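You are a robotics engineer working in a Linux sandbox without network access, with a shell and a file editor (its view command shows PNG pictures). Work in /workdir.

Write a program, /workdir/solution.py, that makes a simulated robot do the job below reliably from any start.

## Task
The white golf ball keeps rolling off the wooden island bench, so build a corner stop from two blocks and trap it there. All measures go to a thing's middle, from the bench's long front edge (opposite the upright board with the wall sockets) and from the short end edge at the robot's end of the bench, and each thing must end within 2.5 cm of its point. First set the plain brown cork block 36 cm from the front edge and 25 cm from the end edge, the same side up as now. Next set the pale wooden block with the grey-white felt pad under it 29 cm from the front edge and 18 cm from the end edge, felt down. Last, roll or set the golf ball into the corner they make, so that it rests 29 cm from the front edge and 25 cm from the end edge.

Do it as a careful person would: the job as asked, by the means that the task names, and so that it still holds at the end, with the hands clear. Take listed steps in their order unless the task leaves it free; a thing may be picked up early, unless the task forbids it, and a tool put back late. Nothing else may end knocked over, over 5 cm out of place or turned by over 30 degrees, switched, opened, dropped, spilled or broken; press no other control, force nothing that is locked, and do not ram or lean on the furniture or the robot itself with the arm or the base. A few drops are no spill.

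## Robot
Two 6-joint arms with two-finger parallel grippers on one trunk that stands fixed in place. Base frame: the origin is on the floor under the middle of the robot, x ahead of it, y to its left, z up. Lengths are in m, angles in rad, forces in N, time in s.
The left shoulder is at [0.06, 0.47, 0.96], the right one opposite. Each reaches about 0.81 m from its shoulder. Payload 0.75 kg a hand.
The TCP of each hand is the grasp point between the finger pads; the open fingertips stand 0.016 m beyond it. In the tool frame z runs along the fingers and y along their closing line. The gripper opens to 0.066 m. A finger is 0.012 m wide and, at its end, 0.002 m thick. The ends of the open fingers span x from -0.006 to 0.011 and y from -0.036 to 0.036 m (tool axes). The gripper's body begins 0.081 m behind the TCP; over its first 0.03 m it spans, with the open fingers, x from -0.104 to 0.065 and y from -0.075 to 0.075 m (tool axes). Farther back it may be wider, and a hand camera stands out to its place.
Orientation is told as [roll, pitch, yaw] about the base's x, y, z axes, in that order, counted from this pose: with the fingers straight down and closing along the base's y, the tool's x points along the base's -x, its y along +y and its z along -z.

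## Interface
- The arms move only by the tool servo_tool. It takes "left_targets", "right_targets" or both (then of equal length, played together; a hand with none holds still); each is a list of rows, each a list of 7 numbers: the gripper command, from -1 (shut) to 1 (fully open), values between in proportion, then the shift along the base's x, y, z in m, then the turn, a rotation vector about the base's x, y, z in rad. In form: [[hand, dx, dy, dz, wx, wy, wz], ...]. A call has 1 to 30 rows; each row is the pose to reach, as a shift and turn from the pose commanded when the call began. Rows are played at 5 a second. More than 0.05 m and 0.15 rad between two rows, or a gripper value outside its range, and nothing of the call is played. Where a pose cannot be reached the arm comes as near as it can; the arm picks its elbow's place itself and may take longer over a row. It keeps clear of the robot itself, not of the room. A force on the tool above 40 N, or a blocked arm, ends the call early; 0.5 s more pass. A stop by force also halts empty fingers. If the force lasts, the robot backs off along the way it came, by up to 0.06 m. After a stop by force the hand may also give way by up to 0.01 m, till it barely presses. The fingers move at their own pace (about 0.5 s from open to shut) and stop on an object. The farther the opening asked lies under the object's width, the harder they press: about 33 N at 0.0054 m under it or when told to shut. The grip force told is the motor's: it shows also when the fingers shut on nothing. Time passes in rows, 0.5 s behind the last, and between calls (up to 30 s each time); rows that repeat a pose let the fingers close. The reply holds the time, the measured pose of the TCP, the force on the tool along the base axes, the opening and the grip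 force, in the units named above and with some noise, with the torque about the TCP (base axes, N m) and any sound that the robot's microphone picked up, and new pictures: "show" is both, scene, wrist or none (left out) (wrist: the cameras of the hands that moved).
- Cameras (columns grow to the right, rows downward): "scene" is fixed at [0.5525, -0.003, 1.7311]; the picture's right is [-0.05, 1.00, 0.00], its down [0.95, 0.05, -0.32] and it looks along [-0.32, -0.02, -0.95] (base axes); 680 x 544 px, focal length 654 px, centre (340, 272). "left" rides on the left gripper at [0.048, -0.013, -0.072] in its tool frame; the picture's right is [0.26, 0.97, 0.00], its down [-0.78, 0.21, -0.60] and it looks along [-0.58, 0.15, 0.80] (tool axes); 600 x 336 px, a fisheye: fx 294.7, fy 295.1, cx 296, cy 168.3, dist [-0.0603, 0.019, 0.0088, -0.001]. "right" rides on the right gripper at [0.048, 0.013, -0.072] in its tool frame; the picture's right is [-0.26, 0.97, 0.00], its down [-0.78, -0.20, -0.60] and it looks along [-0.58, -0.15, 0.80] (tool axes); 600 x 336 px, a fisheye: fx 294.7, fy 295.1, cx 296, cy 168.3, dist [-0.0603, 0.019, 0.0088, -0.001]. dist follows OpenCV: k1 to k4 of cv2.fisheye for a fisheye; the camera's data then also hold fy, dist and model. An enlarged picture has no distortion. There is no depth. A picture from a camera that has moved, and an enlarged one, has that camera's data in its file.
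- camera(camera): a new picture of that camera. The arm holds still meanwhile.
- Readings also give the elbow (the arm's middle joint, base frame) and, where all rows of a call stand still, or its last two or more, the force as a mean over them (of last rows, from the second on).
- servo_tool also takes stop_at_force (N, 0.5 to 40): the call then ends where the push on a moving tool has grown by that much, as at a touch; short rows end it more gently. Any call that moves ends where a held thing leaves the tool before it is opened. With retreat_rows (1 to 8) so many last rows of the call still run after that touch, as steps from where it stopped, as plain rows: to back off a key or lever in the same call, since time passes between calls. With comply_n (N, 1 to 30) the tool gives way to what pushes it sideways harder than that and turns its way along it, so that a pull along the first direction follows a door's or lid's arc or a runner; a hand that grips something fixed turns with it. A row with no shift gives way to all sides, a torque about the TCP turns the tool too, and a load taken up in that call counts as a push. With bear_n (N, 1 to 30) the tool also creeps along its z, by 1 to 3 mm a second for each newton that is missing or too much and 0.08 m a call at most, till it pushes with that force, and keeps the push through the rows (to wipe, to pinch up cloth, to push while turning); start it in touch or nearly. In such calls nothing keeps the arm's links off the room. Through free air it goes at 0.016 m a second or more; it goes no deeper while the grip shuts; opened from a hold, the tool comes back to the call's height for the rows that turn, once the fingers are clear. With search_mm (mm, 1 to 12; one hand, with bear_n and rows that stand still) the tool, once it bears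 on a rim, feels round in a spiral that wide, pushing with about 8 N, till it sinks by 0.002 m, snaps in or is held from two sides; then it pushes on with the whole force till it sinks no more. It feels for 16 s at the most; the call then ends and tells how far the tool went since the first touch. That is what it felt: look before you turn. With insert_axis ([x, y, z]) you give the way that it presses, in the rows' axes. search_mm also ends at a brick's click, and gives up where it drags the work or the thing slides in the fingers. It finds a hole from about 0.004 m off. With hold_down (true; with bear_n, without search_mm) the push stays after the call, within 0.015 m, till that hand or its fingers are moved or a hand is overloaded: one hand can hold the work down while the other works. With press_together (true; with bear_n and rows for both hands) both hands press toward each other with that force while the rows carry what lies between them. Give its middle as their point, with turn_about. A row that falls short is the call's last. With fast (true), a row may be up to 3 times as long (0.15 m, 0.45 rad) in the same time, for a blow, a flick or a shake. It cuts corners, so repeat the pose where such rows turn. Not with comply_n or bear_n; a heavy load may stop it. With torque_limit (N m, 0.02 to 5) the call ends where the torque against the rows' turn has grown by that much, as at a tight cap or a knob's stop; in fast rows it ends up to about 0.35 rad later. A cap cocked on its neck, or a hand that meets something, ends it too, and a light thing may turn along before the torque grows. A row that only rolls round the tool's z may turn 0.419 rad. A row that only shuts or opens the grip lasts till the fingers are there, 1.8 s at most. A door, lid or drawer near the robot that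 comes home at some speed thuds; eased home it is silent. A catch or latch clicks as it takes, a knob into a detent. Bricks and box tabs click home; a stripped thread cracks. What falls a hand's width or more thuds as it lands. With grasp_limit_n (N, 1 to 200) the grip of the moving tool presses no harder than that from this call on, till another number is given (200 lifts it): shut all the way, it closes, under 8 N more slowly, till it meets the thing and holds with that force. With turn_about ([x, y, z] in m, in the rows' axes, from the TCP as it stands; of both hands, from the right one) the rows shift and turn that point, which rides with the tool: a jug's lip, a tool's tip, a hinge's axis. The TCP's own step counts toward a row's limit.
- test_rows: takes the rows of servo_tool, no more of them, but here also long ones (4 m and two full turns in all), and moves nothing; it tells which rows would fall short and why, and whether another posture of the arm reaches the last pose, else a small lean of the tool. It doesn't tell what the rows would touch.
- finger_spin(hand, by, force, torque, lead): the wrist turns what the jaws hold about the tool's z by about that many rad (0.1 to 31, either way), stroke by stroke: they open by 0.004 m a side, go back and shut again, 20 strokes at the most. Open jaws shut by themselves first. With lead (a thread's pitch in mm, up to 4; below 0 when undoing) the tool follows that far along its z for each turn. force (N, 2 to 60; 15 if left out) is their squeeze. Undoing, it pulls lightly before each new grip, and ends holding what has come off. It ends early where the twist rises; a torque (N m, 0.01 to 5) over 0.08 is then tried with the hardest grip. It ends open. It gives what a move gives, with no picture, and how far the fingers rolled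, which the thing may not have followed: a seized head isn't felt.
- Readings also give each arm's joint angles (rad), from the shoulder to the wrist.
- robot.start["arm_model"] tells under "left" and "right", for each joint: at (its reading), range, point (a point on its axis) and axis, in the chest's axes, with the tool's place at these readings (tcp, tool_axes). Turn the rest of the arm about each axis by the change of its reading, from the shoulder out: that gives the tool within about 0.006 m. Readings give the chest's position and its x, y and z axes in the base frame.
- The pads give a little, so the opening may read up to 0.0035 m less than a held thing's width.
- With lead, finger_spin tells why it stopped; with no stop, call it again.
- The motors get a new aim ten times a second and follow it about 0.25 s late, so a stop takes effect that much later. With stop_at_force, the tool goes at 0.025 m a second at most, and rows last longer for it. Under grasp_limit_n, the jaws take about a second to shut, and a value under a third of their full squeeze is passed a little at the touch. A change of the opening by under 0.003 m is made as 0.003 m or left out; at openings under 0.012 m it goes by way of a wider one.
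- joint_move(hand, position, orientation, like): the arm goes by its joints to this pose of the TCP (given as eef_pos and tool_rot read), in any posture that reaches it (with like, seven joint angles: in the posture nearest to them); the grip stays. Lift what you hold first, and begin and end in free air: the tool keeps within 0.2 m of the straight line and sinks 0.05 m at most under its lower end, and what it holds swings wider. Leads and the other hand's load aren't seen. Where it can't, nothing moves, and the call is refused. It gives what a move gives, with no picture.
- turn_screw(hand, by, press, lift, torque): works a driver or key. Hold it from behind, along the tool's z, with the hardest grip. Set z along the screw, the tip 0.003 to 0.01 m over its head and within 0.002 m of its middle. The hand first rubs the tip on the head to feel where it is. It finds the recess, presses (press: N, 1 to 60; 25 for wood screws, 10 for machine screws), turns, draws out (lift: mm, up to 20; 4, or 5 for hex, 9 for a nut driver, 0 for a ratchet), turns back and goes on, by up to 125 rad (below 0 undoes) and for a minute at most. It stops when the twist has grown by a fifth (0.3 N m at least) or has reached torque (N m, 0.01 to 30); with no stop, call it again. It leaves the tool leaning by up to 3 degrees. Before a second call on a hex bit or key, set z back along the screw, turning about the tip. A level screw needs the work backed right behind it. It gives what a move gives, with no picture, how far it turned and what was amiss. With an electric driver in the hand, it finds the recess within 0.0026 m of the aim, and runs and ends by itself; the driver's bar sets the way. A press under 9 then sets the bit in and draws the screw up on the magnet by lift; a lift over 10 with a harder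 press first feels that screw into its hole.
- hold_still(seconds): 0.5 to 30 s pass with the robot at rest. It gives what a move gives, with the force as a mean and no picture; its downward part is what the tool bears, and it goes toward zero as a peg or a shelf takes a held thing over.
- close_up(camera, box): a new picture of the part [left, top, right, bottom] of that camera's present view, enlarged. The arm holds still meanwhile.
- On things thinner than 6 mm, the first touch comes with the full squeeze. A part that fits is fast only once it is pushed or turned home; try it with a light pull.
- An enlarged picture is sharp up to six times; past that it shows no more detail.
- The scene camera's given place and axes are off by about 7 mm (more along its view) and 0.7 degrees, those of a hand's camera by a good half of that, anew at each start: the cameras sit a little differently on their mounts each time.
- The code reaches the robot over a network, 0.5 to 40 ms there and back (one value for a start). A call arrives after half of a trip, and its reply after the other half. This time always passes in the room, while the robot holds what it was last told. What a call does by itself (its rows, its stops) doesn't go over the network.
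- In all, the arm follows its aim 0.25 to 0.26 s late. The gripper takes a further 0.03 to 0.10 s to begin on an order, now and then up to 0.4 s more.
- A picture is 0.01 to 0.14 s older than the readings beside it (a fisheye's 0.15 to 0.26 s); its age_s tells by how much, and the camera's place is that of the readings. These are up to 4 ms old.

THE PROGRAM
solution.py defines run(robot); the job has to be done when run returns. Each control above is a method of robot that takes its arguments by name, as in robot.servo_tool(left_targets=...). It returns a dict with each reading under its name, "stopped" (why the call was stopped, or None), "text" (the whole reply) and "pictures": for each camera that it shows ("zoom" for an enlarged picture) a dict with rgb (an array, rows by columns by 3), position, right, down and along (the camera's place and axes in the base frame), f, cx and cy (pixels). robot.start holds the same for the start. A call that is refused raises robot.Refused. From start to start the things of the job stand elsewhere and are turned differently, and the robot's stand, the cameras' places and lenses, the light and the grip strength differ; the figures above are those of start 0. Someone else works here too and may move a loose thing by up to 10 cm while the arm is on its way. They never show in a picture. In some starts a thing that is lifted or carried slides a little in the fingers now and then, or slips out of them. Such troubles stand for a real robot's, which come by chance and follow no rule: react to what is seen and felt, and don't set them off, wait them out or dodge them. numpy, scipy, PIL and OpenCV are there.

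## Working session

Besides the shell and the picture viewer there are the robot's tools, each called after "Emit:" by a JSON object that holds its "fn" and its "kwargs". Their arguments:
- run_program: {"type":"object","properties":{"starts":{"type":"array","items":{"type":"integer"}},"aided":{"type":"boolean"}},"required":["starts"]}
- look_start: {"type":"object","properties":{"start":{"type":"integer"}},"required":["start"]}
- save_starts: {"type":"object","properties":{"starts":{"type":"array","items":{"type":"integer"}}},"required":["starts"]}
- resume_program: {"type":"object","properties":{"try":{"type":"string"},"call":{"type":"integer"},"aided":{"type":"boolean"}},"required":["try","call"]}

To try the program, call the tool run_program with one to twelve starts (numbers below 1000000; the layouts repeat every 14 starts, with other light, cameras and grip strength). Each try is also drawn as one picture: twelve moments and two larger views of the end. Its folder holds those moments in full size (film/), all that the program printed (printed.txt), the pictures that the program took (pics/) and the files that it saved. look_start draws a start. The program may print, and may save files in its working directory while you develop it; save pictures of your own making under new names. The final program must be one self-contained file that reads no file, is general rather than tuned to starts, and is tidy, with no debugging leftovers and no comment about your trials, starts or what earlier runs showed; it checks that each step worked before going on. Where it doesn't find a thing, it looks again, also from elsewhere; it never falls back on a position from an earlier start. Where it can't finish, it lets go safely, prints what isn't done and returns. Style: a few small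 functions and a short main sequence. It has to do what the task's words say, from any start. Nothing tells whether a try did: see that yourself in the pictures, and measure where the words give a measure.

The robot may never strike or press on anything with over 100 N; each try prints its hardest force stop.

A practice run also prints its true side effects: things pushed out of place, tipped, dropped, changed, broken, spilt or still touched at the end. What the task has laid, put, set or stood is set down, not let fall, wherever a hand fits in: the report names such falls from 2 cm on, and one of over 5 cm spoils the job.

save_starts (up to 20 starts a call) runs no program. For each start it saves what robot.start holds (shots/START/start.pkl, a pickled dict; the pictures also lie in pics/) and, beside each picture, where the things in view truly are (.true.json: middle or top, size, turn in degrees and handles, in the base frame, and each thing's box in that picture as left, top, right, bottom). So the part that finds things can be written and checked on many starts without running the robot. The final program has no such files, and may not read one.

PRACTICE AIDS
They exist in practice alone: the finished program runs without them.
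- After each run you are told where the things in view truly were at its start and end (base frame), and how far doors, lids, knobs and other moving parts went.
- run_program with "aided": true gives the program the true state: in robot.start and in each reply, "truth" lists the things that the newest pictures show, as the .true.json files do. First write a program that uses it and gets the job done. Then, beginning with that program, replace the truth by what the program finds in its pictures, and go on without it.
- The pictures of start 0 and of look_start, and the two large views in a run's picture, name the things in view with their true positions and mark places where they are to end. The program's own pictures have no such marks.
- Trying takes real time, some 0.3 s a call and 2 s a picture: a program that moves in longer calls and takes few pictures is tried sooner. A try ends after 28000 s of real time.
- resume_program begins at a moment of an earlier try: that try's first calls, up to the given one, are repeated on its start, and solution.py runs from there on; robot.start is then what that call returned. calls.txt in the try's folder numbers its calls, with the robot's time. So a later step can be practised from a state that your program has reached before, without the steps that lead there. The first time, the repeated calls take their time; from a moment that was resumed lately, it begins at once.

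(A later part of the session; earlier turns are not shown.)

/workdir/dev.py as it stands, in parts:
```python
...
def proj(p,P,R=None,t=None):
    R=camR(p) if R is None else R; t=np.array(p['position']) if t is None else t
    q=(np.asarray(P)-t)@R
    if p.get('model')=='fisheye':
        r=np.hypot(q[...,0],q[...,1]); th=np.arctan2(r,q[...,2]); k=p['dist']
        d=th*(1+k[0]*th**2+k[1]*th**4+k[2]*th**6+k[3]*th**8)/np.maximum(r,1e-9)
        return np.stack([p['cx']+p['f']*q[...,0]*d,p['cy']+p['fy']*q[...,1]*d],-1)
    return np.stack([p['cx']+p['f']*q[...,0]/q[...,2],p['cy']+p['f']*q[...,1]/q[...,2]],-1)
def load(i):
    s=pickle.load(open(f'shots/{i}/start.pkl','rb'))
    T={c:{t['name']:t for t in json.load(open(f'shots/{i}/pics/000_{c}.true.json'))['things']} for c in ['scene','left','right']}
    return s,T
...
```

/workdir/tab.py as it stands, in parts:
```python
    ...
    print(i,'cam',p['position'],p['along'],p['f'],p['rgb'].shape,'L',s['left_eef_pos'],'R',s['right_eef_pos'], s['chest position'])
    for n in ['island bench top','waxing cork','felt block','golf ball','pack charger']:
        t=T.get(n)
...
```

View /workdir/pics/m.png

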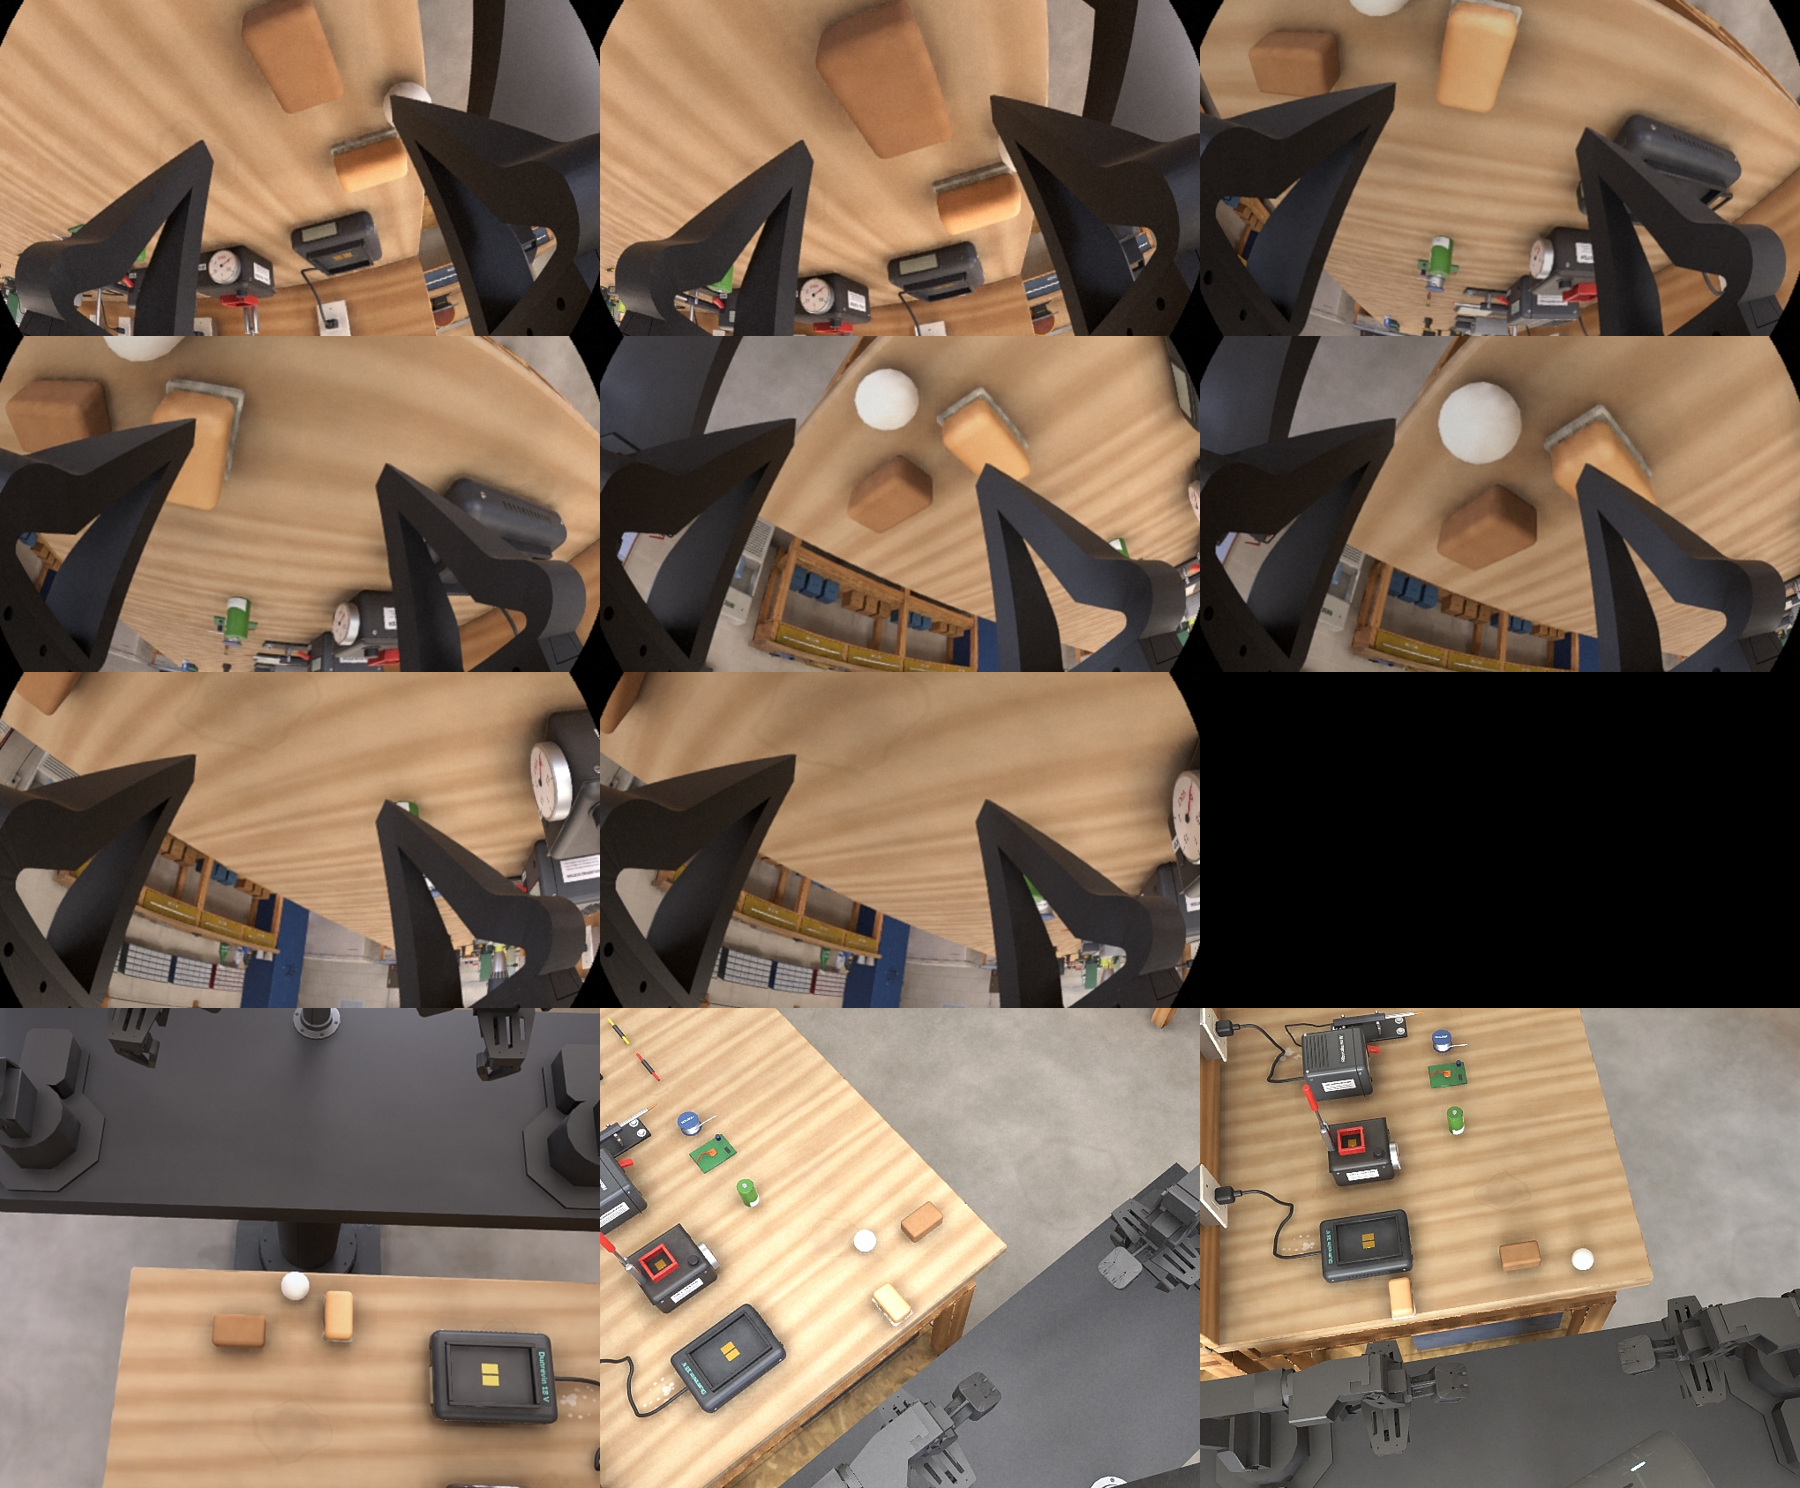

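Emit:
{"fn": "save_starts", "kwargs": {"starts": [20,21,22,23,24,25,26,27,28,29,30,31,32,33,34,35,36,37,38,39]}}

```text
shots/20: start.pkl, pics/000_scene.true.json, pics/000_right.true.json, pics/000_left.true.json
shots/21: start.pkl, pics/000_scene.true.json, pics/000_right.true.json, pics/000_left.true.json
shots/22: start.pkl, pics/000_scene.true.json, pics/000_right.true.json, pics/000_left.true.json
shots/23: start.pkl, pics/000_scene.true.json, pics/000_right.true.json, pics/000_left.true.json
shots/24: start.pkl, pics/000_scene.true.json, pics/000_right.true.json, pics/000_left.true.json
shots/25: start.pkl, pics/000_scene.true.json, pics/000_right.true.json, pics/000_left.true.json
shots/26: start.pkl, pics/000_scene.true.json, pics/000_right.true.json, pics/000_left.true.json
shots/27: start.pkl, pics/000_scene.true.json, pics/000_right.true.json, pics/000_left.true.json
shots/28: start.pkl, pics/000_scene.true.json, pics/000_right.true.json, pics/000_left.true.json
shots/29: start.pkl, pics/000_scene.true.json, pics/000_right.true.json, pics/000_left.true.json
shots/30: start.pkl, pics/000_scene.true.json, pics/000_right.true.json, pics/000_left.true.json
shots/31: start.pkl, pics/000_scene.true.json, pics/000_right.true.json, pics/000_left.true.json
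shots/32: start.pkl, pics/000_scene.true.json, pics/000_right.true.json, pics/000_left.true.json
shots/33: start.pkl, pics/000_scene.true.json, pics/000_right.true.json, pics/000_left.true.json
shots/34: start.pkl, pics/000_scene.true.json, pics/000_right.true.json, pics/000_left.true.json
shots/35: start.pkl, pics/000_scene.true.json, pics/000_right.true.json, pics/000_left.true.json
shots/36: start.pkl, pics/000_scene.true.json, pics/000_right.true.json, pics/000_left.true.json
shots/37: start.pkl, pics/000_scene.true.json, pics/000_right.true.json, pics/000_left.true.json
shots/38: start.pkl, pics/000_scene.true.json, pics/000_right.true.json, pics/000_left.true.json
shots/39: start.pkl, pics/000_scene.true.json, pics/000_right.true.json, pics/000_left.true.json
```

Emit:
{"fn": "save_starts", "kwargs": {"starts": [40,41,42,43,44,45,46,47,48,49,50,51,52,53,54,55,56,57,58,59]}}

```text
shots/40: start.pkl, pics/000_scene.true.json, pics/000_right.true.json, pics/000_left.true.json
shots/41: start.pkl, pics/000_scene.true.json, pics/000_right.true.json, pics/000_left.true.json
shots/42: start.pkl, pics/000_scene.true.json, pics/000_right.true.json, pics/000_left.true.json
shots/43: start.pkl, pics/000_scene.true.json, pics/000_right.true.json, pics/000_left.true.json
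shots/44: start.pkl, pics/000_scene.true.json, pics/000_right.true.json, pics/000_left.true.json
shots/45: start.pkl, pics/000_scene.true.json, pics/000_right.true.json, pics/000_left.true.json
shots/46: start.pkl, pics/000_scene.true.json, pics/000_right.true.json, pics/000_left.true.json
shots/47: start.pkl, pics/000_scene.true.json, pics/000_right.true.json, pics/000_left.true.json
shots/48: start.pkl, pics/000_scene.true.json, pics/000_right.true.json, pics/000_left.true.json
shots/49: start.pkl, pics/000_scene.true.json, pics/000_right.true.json, pics/000_left.true.json
shots/50: start.pkl, pics/000_scene.true.json, pics/000_right.true.json, pics/000_left.true.json
shots/51: start.pkl, pics/000_scene.true.json, pics/000_right.true.json, pics/000_left.true.json
shots/52: start.pkl, pics/000_scene.true.json, pics/000_right.true.json, pics/000_left.true.json
shots/53: start.pkl, pics/000_scene.true.json, pics/000_right.true.json, pics/000_left.true.json
shots/54: start.pkl, pics/000_scene.true.json, pics/000_right.true.json, pics/000_left.true.json
shots/55: start.pkl, pics/000_scene.true.json, pics/000_right.true.json, pics/000_left.true.json
shots/56: start.pkl, pics/000_scene.true.json, pics/000_right.true.json, pics/000_left.true.json
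shots/57: start.pkl, pics/000_scene.true.json, pics/000_right.true.json, pics/000_left.true.json
shots/58: start.pkl, pics/000_scene.true.json, pics/000_right.true.json, pics/000_left.true.json
shots/59: start.pkl, pics/000_scene.true.json, pics/000_right.true.json, pics/000_left.true.json
```

```bash
cd /workdir; cat > t4.py <<'E'
from dev import *
from PIL import Image
out=[]
for i in range(12,60):
    s,T=load(i); p=s['pictures']['scene']
    A={}; [A.update(T[c]) for c in T]
    ch=A['pack charger']['centre']; ox,oy=ch[0]-.15,ch[1]-.543
    xs=ox+np.arange(0.40,-0.08,-0.0025); ys=oy+np.arange(0.62,-0.08,-0.0025)
    X,Y=np.meshgrid(xs,ys,indexing='ij')
    u=proj(p,np.stack([X,Y,X*0+.88],-1)).astype(np.float32)
    im=cv2.remap(p['rgb'],u[...,0],u[...,1],cv2.INTER_AREA)
    for a,b in [(.25,.36),(.18,.29),(.25,.29)]: cv2.circle(im,(int((.62-b)/.0025),int((.4-a)/.0025)),8,(0,255,0))
    cv2.putText(im,str(i),(3,14),0,.5,(0,255,255))
    out.append(im)
Image.fromarray(np.vstack([np.hstack(out[k:k+6]) for k in range(0,48,6)])).save('pics/m.png')
E
python3 t4.py
```

```text
(no output)
```

View /workdir/pics/m.png

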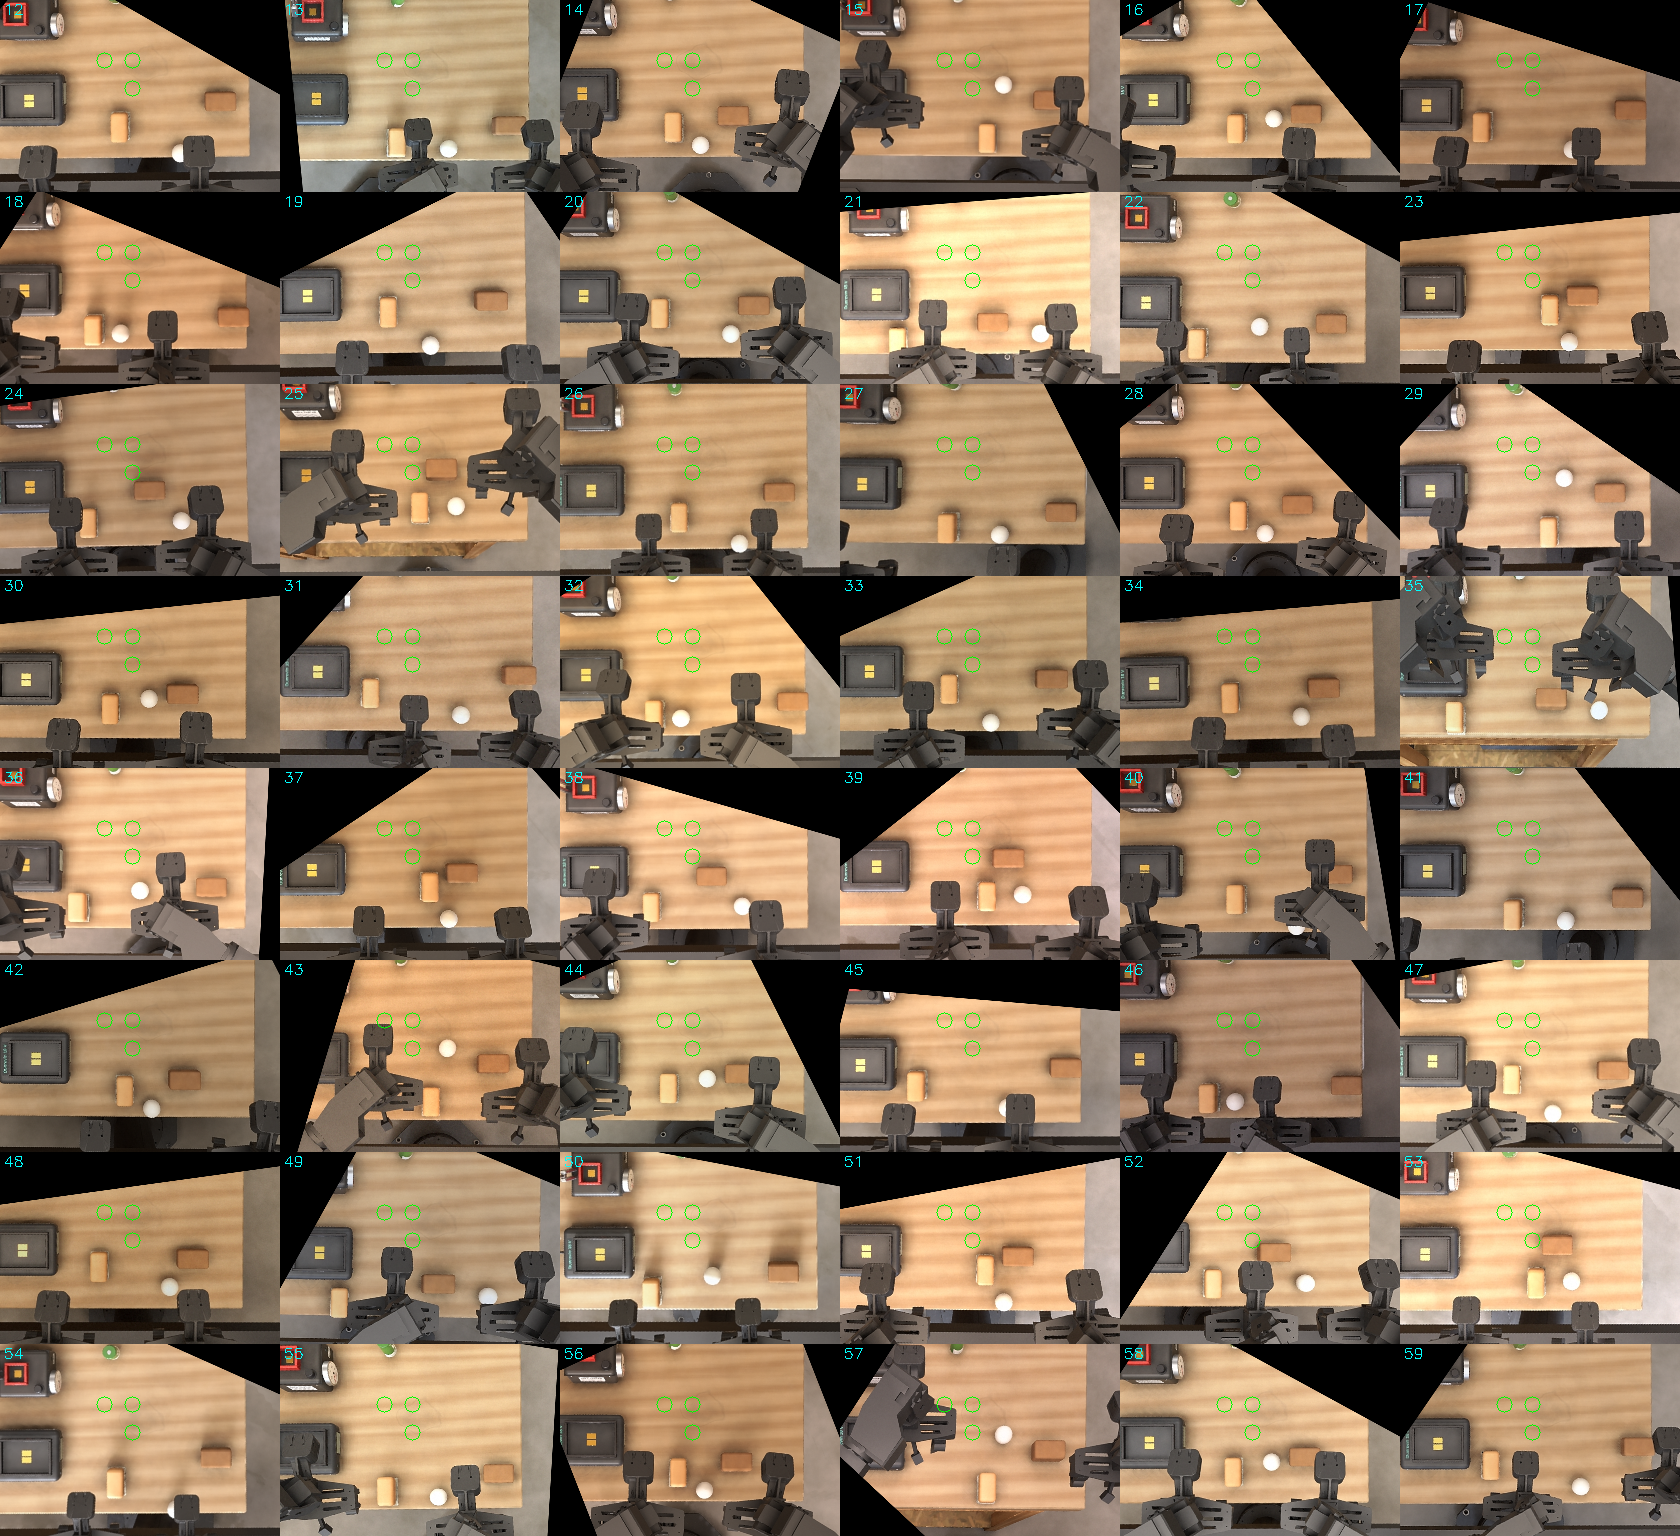

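```bash
cd /workdir; cat > t5.py <<'E'
from dev import *
from PIL import Image
out=[]
for i,c in [(21,'scene'),(53,'scene'),(46,'scene'),(35,'scene'),(50,'scene'),(13,'left'),(3,'left'),(7,'right')]:
    s,T=load(i); p=s['pictures'][c]
    A={}; [A.update(T[k]) for k in T]
    ch=A['pack charger']['centre']; ox,oy=ch[0]-.15,ch[1]-.543
    xs=ox+np.arange(0.21,-0.07,-0.0015); ys=oy+np.arange(0.56,-0.05,-0.0015)
    X,Y=np.meshgrid(xs,ys,indexing='ij')
    u=proj(p,np.stack([X,Y,X*0+.88],-1)).astype(np.float32)
    im=cv2.remap(p['rgb'],u[...,0],u[...,1],cv2.INTER_LINEAR)
    l=np.log(cv2.GaussianBlur(im.astype(np.float32),(0,0),.8)+5)
    F=[l[...,0]-l[...,1],l[...,1]-l[...,2],l[...,1]]
    m=[np.median(f[10:100,150:330]) for f in F]; print(i,np.round(m,2))
    g=[np.repeat(np.clip(128+(f-mm)*k,0,255).astype(np.uint8)[...,None],3,2) for f,mm,k in zip(F,m,(500,500,200))]
    out.append(np.hstack([im]+g))
Image.fromarray(np.vstack(out)).save('pics/m.png')
E
python3 t5.py
```

```text
21 [0.17 0.3  5.37]
53 [0.23 0.29 5.29]
46 [0.24 0.23 4.89]
35 [0.16 0.25 5.07]
50 [0.18 0.25 5.23]
13 [-0.02 -0.02  4.46]
3 [0.24 0.32 5.26]
7 [0.06 0.2  5.06]
```

View /workdir/pics/m.png

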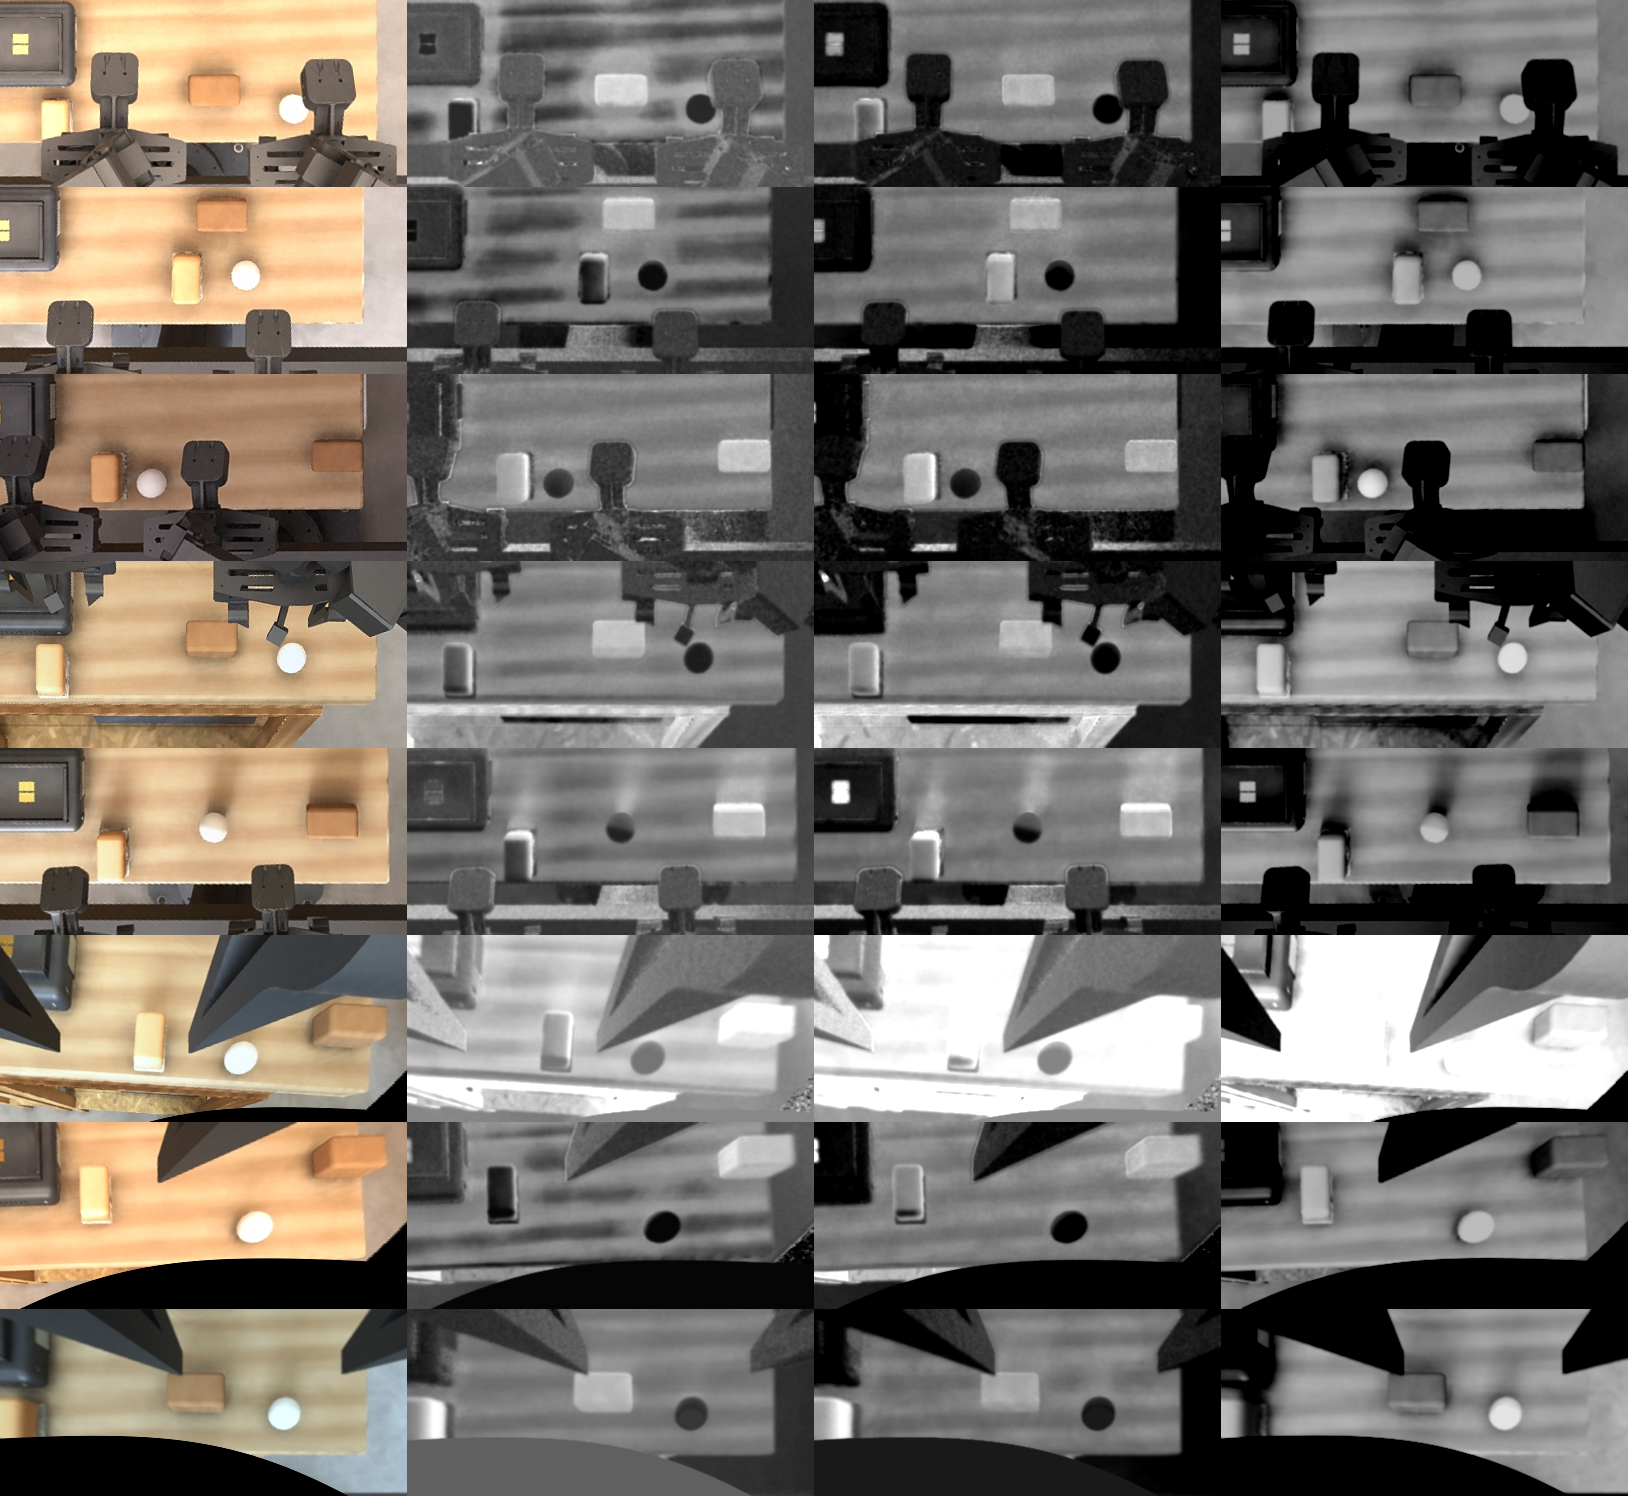

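```bash
cd /workdir; cat > vision.py <<'E'
from dataclasses import dataclass
from itertools import product

import cv2
import numpy as np
from scipy.ndimage import map_coordinates
from scipy.optimize import least_squares
from scipy.spatial.transform import Rotation

BENCH_Z = 0.88
SLAB = 0.04


@dataclass(frozen=True)
class Thing:
    name: str
    size: tuple
    rounding: float
    foot: float
    tint: tuple
    shade: tuple
    goal: tuple


CORK = Thing("cork block", (0.075, 0.045, 0.035), 0.004, 0.0, (1.0, -0.1), (-1.5, -0.1), (0.25, 0.36, 0.0))
FELT = Thing("felt block", (0.066, 0.041, 0.032), 0.006, 0.006, (1.0, 0.3), (-0.1, 1.5), (0.18, 0.29, np.pi / 2))
BALL = Thing("golf ball", (0.0427,) * 3, 0.02135, 0.0, (-1.0, 0.2), (-0.2, 1.5), (0.25, 0.29, 0.0))


def heading(angle):
    return np.stack([np.cos(angle), np.sin(angle)], -1)


def project(cam, points):
    q = (points - cam["position"]) @ np.array([cam["right"], cam["down"], cam["along"]]).T
    r = np.maximum(np.hypot(q[..., 0], q[..., 1]), 1e-9)
    angle = np.minimum(np.arctan2(r, q[..., 2]), 1.5)
    if cam.get("model") == "fisheye":
        spread = angle * np.polyval([*cam["dist"][::-1], 1.0], angle ** 2)
    else:
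        spread = np.tan(angle)
    return q[..., :2] * (spread / r)[..., None] * [cam["f"], cam.get("fy", cam["f"])] + [cam["cx"], cam["cy"]]


class TopView:
    def __init__(self, cam, low, high, cell):
        self.eye, self.low, self.cell = np.array(cam["position"], float), np.array(low, float), cell
        self.grid = np.moveaxis(np.mgrid[low[0]:high[0]:cell, low[1]:high[1]:cell], 0, -1)
        pixels = project(cam, np.dstack([self.grid, np.full(self.grid.shape[:2], BENCH_Z)])).astype(np.float32)
        rgb = cv2.GaussianBlur(cam["rgb"].astype(np.float32), (0, 0), 0.7)
        self.rgb = rgb = cv2.remap(rgb, pixels, None, cv2.INTER_LINEAR, borderValue=(np.nan,) * 3)
        logs = np.log(rgb + 8)
        warm, light = logs[..., 1] - logs[..., 2], logs[..., 1]
        lit = light > np.nanpercentile(light, 75) - 0.4
        wood = lit & (warm > np.percentile(warm[lit], 75) - 0.1)
        self.warm, self.light = warm - np.median(warm[wood]), light - np.median(light[wood])

    def at(self, image, points):
        index = np.moveaxis((points - self.low) / self.cell, -1, 0)
        return map_coordinates(image, index, order=1, cval=np.nan)

    def flatten(self, points):
        return self.eye[:2] + (points[..., :2] - self.eye[:2]) * (self.eye[2] - BENCH_Z) / (self.eye[2] - points[..., 2:])


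K = np.arange(160) + 0.5
SPHERE = np.c_[heading(2.39996 * K) * np.sqrt(1 - (1 - K / 80) ** 2)[:, None], 1 - K / 80]
CUBE = np.array(list(product((-1, 1), repeat=3)))


def silhouette(view, thing, x, y, yaw, dz=0.0, roll=0.0, pitch=0.0):
    body = (CUBE * (np.array(thing.size) / 2 - thing.rounding))[:, None] + SPHERE * thing.rounding
    points = Rotation.from_euler("xyz", [roll, pitch, yaw]).apply(body.reshape(-1, 3))
    flat = view.flatten(points + [x, y, BENCH_Z + thing.foot + thing.size[2] / 2 + dz])
    return flat[cv2.convexHull(flat.astype(np.float32), returnPoints=False)[:, 0]]


def rim(polygon, count):
    ring = np.vstack([polygon, polygon[:1]])
    length = np.r_[0, np.cumsum(np.linalg.norm(np.diff(ring, axis=0), axis=1))]
    s = np.linspace(0, length[-1], count, endpoint=False)
    along = lambda d: np.stack([np.interp((s + d) % length[-1], length, ring[:, i]) for i in (0, 1)], -1)
    tangent = along(0.001) - along(-0.001)
    return along(0), tangent[:, ::-1] * [1, -1] / np.linalg.norm(tangent, axis=1)[:, None]


def outside(polygon, points):
    side = np.roll(polygon, -1, 0) - polygon
    normal = side[:, ::-1] * [1, -1] / np.linalg.norm(side, axis=1)[:, None]
    return (points @ normal.T - (normal * polygon).sum(1)).max(1)


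def step(view, image, points, normals, gap):
    return np.nan_to_num(view.at(image, points - gap * normals) - view.at(image, points + gap * normals))


def search(view, thing, image, low, high):
    shifts = np.array(list(product(np.arange(-0.014, 0.015, 0.004), repeat=2)))
    top = BENCH_Z + thing.foot + thing.size[2]
    light = cv2.blur(view.light, (7, 7))
    best = (-1.0, None)
    for tile in product(*(np.arange(a + 0.016, b + 0.016, 0.032) for a, b in zip(low, high))):
        spots = tile + shifts
        shade = view.at(light, view.flatten(np.c_[spots, np.full(len(spots), top)]))
        spots = spots[(shade > thing.shade[0]) & (shade < thing.shade[1])]
        if not len(spots):
            continue
        moved = view.flatten(np.c_[spots, np.full(len(spots), (top + BENCH_Z) / 2)]) - view.flatten(np.r_[tile, (top + BENCH_Z) / 2])
        for yaw in [0.0] if thing is BALL else np.arange(0, np.pi, np.pi / 15):
            points, normals = rim(silhouette(view, thing, *tile, yaw), 32)
            score = np.clip(step(view, image, points + moved[:, None], normals, 0.005) / 0.12, -1, 1).mean(1)
            if score.max() > best[0]:
                best = (score.max(), np.r_[spots[score.argmax()], yaw])
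    return best


def refine(view, thing, image, start):
    pose = np.r_[start, 0, 0, 0]
    for reach in (0.008, 0.005, 0.003):
        points, normals = rim(silhouette(view, thing, *pose), 90)
        offsets = np.arange(-reach, reach, 0.00025)
        rays = points[:, None] + offsets[:, None] * normals[:, None]
        steps = step(view, image, rays, normals[:, None], 1.5 * view.cell)
        edge = rays[np.arange(len(rays)), steps.argmax(1)]
        clear = (steps.max(1) > 0.04) & (view.at(view.light, edge + 0.004 * normals) > -0.75)
        if clear.sum() < 30:
            return pose, 0.0
        misfit = lambda p: np.r_[outside(silhouette(view, thing, *p), edge[clear]) / 0.001, (p[2] - start[2]) / 0.5, p[3] / 0.006, p[4:] / 0.03]
        pose = least_squares(misfit, pose, loss="soft_l1", x_scale=[0.01, 0.01, 0.2, 0.01, 0.2, 0.2], max_nfev=15).x
    return pose, np.mean(clear & (np.abs(outside(silhouette(view, thing, *pose), edge)) < 0.002))


def find(view, thing, low, high):
    image = thing.tint[0] * view.warm + thing.tint[1] * view.light
    score, start = search(view, thing, image, low, high)
    if start is None:
        return None, 0, 0
    pose, share = refine(view, thing, image, start)
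    return pose, score, share
E
cat > t6.py <<'E'
from dev import *
from vision import *
from PIL import Image
import time,sys
np.set_printoptions(precision=1,suppress=True,linewidth=200)
N={CORK:'waxing cork',FELT:'felt block',BALL:'golf ball'}
def draw(v,th,pose,sz=300):
    im=np.nan_to_num(v.rgb).astype(np.uint8).copy(); k=sz/im.shape[0]; im=cv2.resize(im,None,fx=k,fy=k)
    if pose is not None:
        P=((silhouette(v,th,*pose)-v.low)/v.cell+.5)*k-.5
        for q in rim(P/1000,50)[0]*1000: cv2.circle(im,(int(round(q[1])),int(round(q[0]))),0,(0,0,255),-1)
    return im[:sz,:sz]
if __name__=='__main__':
  out=[]
  for i in [0,1,7]:
    for r in pickle.load(open(f'runs/003_start{i}/log.pkl','rb')):
        c=list(r['pictures'])[0]
        if c=='scene' or r['tag'][0]=='goal': continue
        th=[t for t in N if N[t]==r['tag'][0]][0]
        T={t['name']:t for t in r['truth']}
        if N[th] not in T: continue
        t=T[N[th]]; ce=np.array(t['centre'])
        t0=time.time()
        v=TopView(r['pictures'][c],ce[:2]-.11,ce[:2]+.11,.001)
        pose,sc,sh=find(v,th,ce[:2]-.04,ce[:2]+.04)
        print(i,c,r['tag'],'err',(pose[:2]-ce[:2])*1e3,'yaw %.1f'%((np.degrees(pose[2])-t['yaw']+90)%180-90),'dz %.1f'%(pose[3]*1e3),np.degrees(pose[4:]),'%.2f %.2f  %.1fs'%(sc,sh,time.time()-t0))
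        out.append(draw(v,th,pose))
  out+= [out[0]*0]*(-len(out)%6)
  Image.fromarray(np.vstack([np.hstack(out[k:k+6]) for k in range(0,len(out),6)])).save('pics/m.png')
E
python3 t6.py
```

```text
Traceback (most recent call last):
  File "/workdir/t6.py", line 26, in <module>
    print(i,c,r['tag'],'err',(pose[:2]-ce[:2])*1e3,'yaw %.1f'%((np.degrees(pose[2])-t['yaw']+90)%180-90),'dz %.1f'%(pose[3]*1e3),np.degrees(pose[4:]),'%.2f %.2f  %.1fs'%(sc,sh,time.time()-t0))
                              ~~~~^^^^
TypeError: 'NoneType' object is not subscriptable
```

View /workdir/pics/m.png

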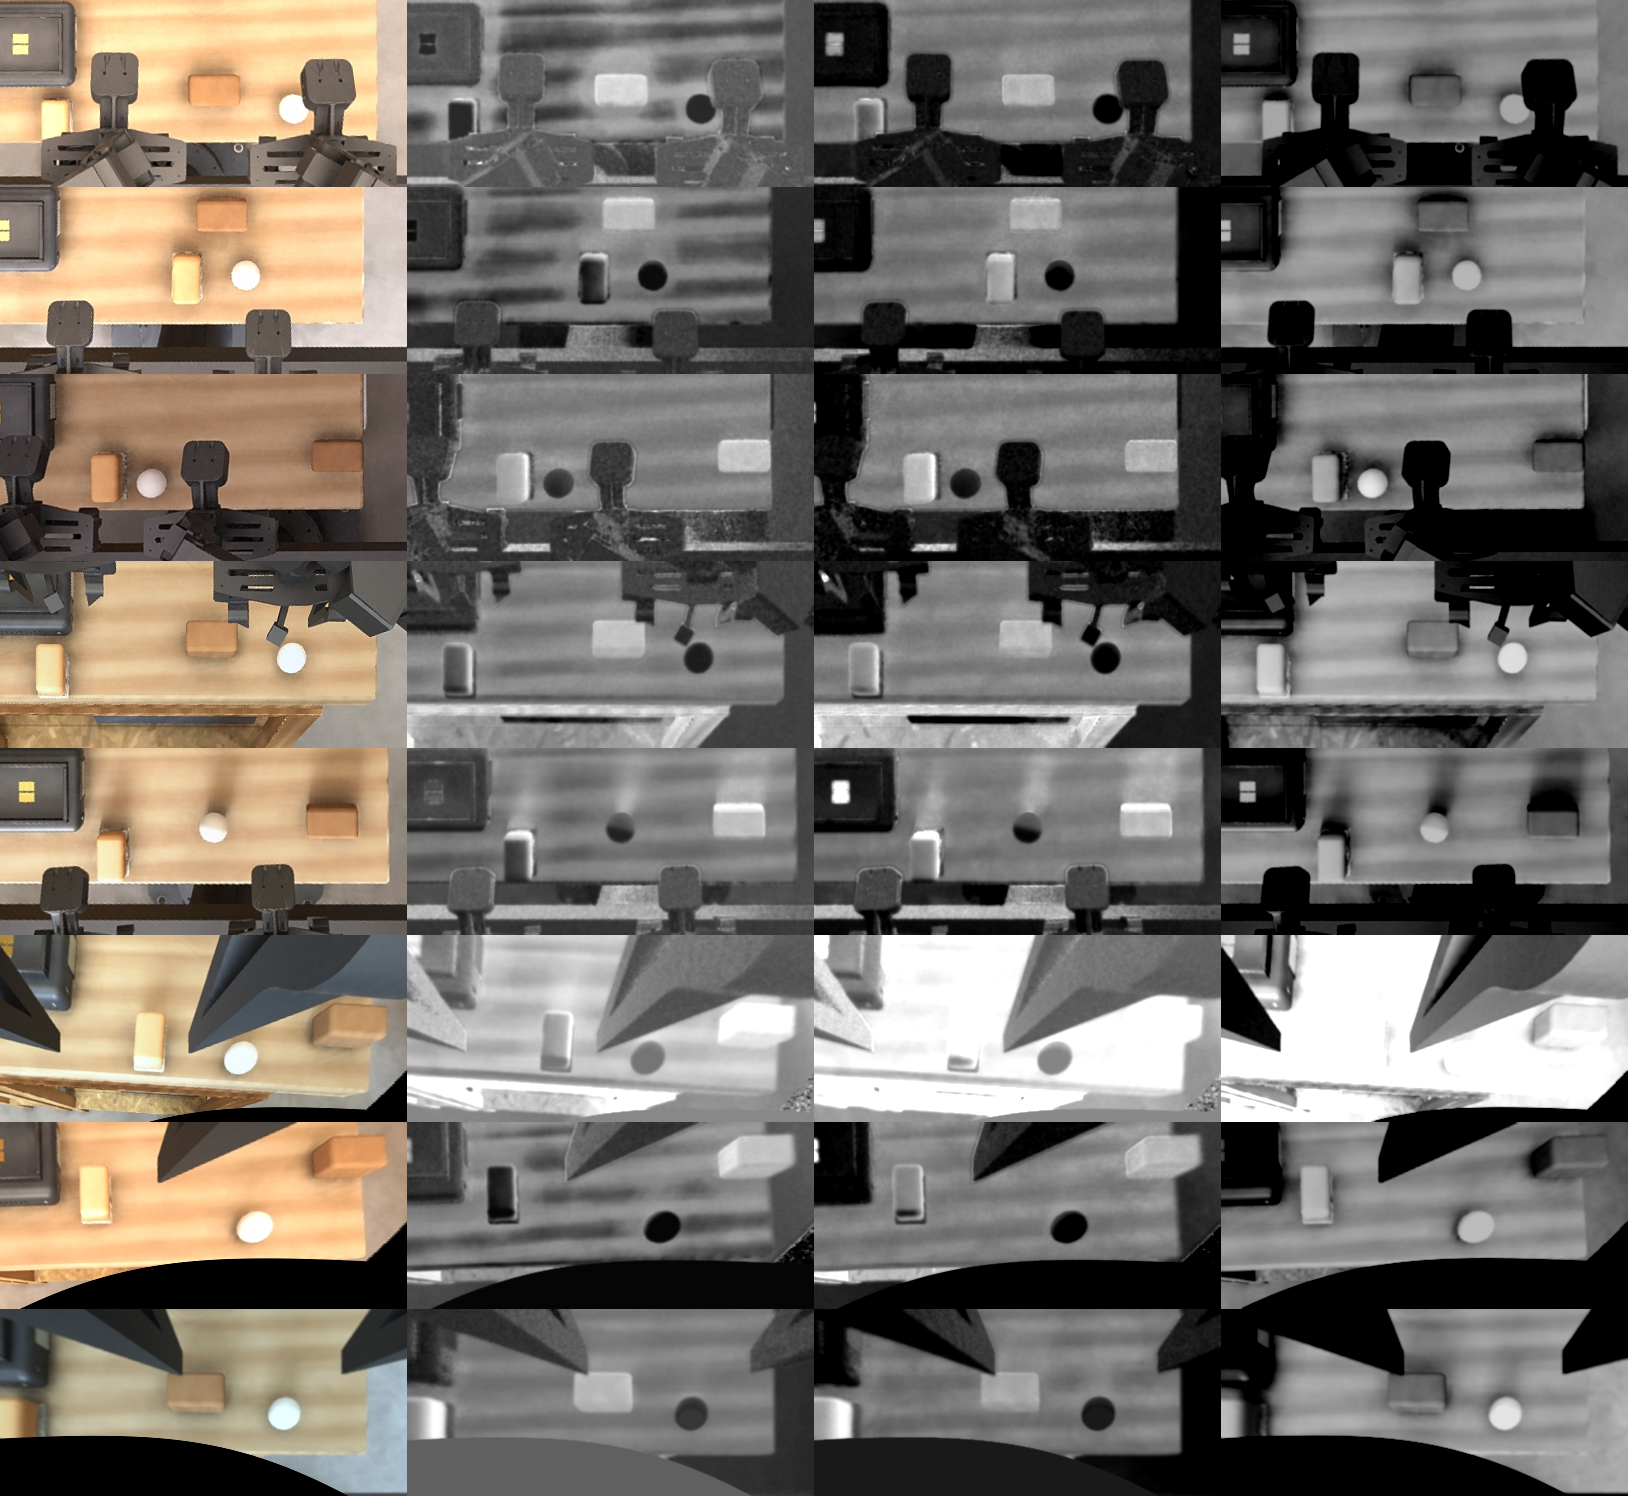

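```bash
cd /workdir; sed -i 's/cv2.blur(view.light, (7, 7))/cv2.GaussianBlur(view.light, (9, 9), 0)/' vision.py; python3 t6.py
```

```text
0 right ('waxing cork', 0.12) err [1.3 2. ] yaw 6.5 dz -4.5 [-1.1  0.8] 0.60 0.69  0.1s
0 right ('waxing cork', 0.07) err [1.8 5. ] yaw 7.4 dz -4.7 [ 0.1 -0.4] 0.60 0.73  0.1s
0 left ('felt block', 0.12) err [  4.  -12.9] yaw 0.9 dz 0.8 [-0.8 -4.2] 1.00 0.86  0.1s
0 left ('felt block', 0.07) err [  1.5 -12.4] yaw 0.6 dz 2.7 [-2.7 -6.3] 0.62 0.70  0.1s
0 left ('golf ball', 0.12) err [-1.9 -6.9] yaw 37.8 dz 2.6 [-0.1  0.1] 1.00 1.00  0.0s
0 left ('golf ball', 0.07) err [-3.8 -6.9] yaw 29.8 dz 1.9 [0. 0.] 1.00 1.00  0.0s
1 right ('waxing cork', 0.12) err [ 3.8 -1.4] yaw 0.8 dz -3.3 [-2.1  3.9] 0.77 0.88  0.1s
1 right ('waxing cork', 0.07) err [ 1.7 -0.4] yaw 1.0 dz -2.7 [-2.1  2.8] 0.73 0.90  0.1s
1 left ('felt block', 0.12) err [11.8 -0.2] yaw -0.2 dz -5.1 [-0.4 -6.2] 0.86 0.94  0.1s
1 left ('felt block', 0.07) err [ 9.  -0.8] yaw -1.1 dz -5.1 [-0.6 -7.7] 0.94 1.00  0.1s
1 left ('golf ball', 0.12) err [ 7.6 -0.4] yaw -13.4 dz -6.8 [-0.1  0.1] 1.00 1.00  0.0s
1 left ('golf ball', 0.07) err [ 5.3 -2.4] yaw -10.7 dz -5.7 [-0.   0.5] 1.00 1.00  0.0s
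7 left ('waxing cork', 0.12) err [  3.8 -16.1] yaw 0.5 dz -7.3 [0.  2.1] 0.77 1.00  0.1s
7 left ('waxing cork', 0.07) err [  8.4 -19.6] yaw 2.0 dz -7.5 [-1.6 -0.2] 0.66 0.70  0.1s
7 left ('felt block', 0.12) err [ 8.  -6.8] yaw 0.6 dz -5.8 [-1.2 -2.5] 0.97 0.82  0.1s
7 left ('felt block', 0.07) err [ 6.2 -5.7] yaw 0.2 dz -5.2 [-2.7 -4.8] 1.00 0.87  0.1s
7 right ('golf ball', 0.12) err [-6.7 -0.5] yaw 71.7 dz 10.1 [ 0.4 -0.2] 1.00 1.00  0.0s
7 right ('golf ball', 0.07) err [-5.3 -0.8] yaw 77.3 dz 9.4 [-0.2 -0.1] 1.00 0.97  0.0sTraceback (most recent call last):
  File "/workdir/t6.py", line 29, in <module>
    Image.fromarray(np.vstack([np.hstack(out[k:k+6]) for k in range(0,len(out),6)])).save('pics/m.png')
                    ~~~~~~~~~^^^^^^^^^^^^^^^^^^^^^^^^^^^^^^^^^^^^^^^^^^^^^^^^^^^^^^
    return _nx.concatenate(arrs, 0, dtype=dtype, casting=casting)
           ~~~~~~~~~~~~~~~^^^^^^^^^^^^^^^^^^^^^^^^^^^^^^^^^^^^^^^
ValueError: all the input array dimensions except for the concatenation axis must match exactly, but along dimension 1, the array at index 0 has size 1799 and the array at index 1 has size 1798
```

```bash
cd /workdir; sed -i 's/return im\[:sz,:sz\]/return np.pad(im,((0,5),(0,5),(0,0)))[:sz,:sz]/' t6.py; python3 t6.py >/dev/null && echo ok
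```

```text
ok
```

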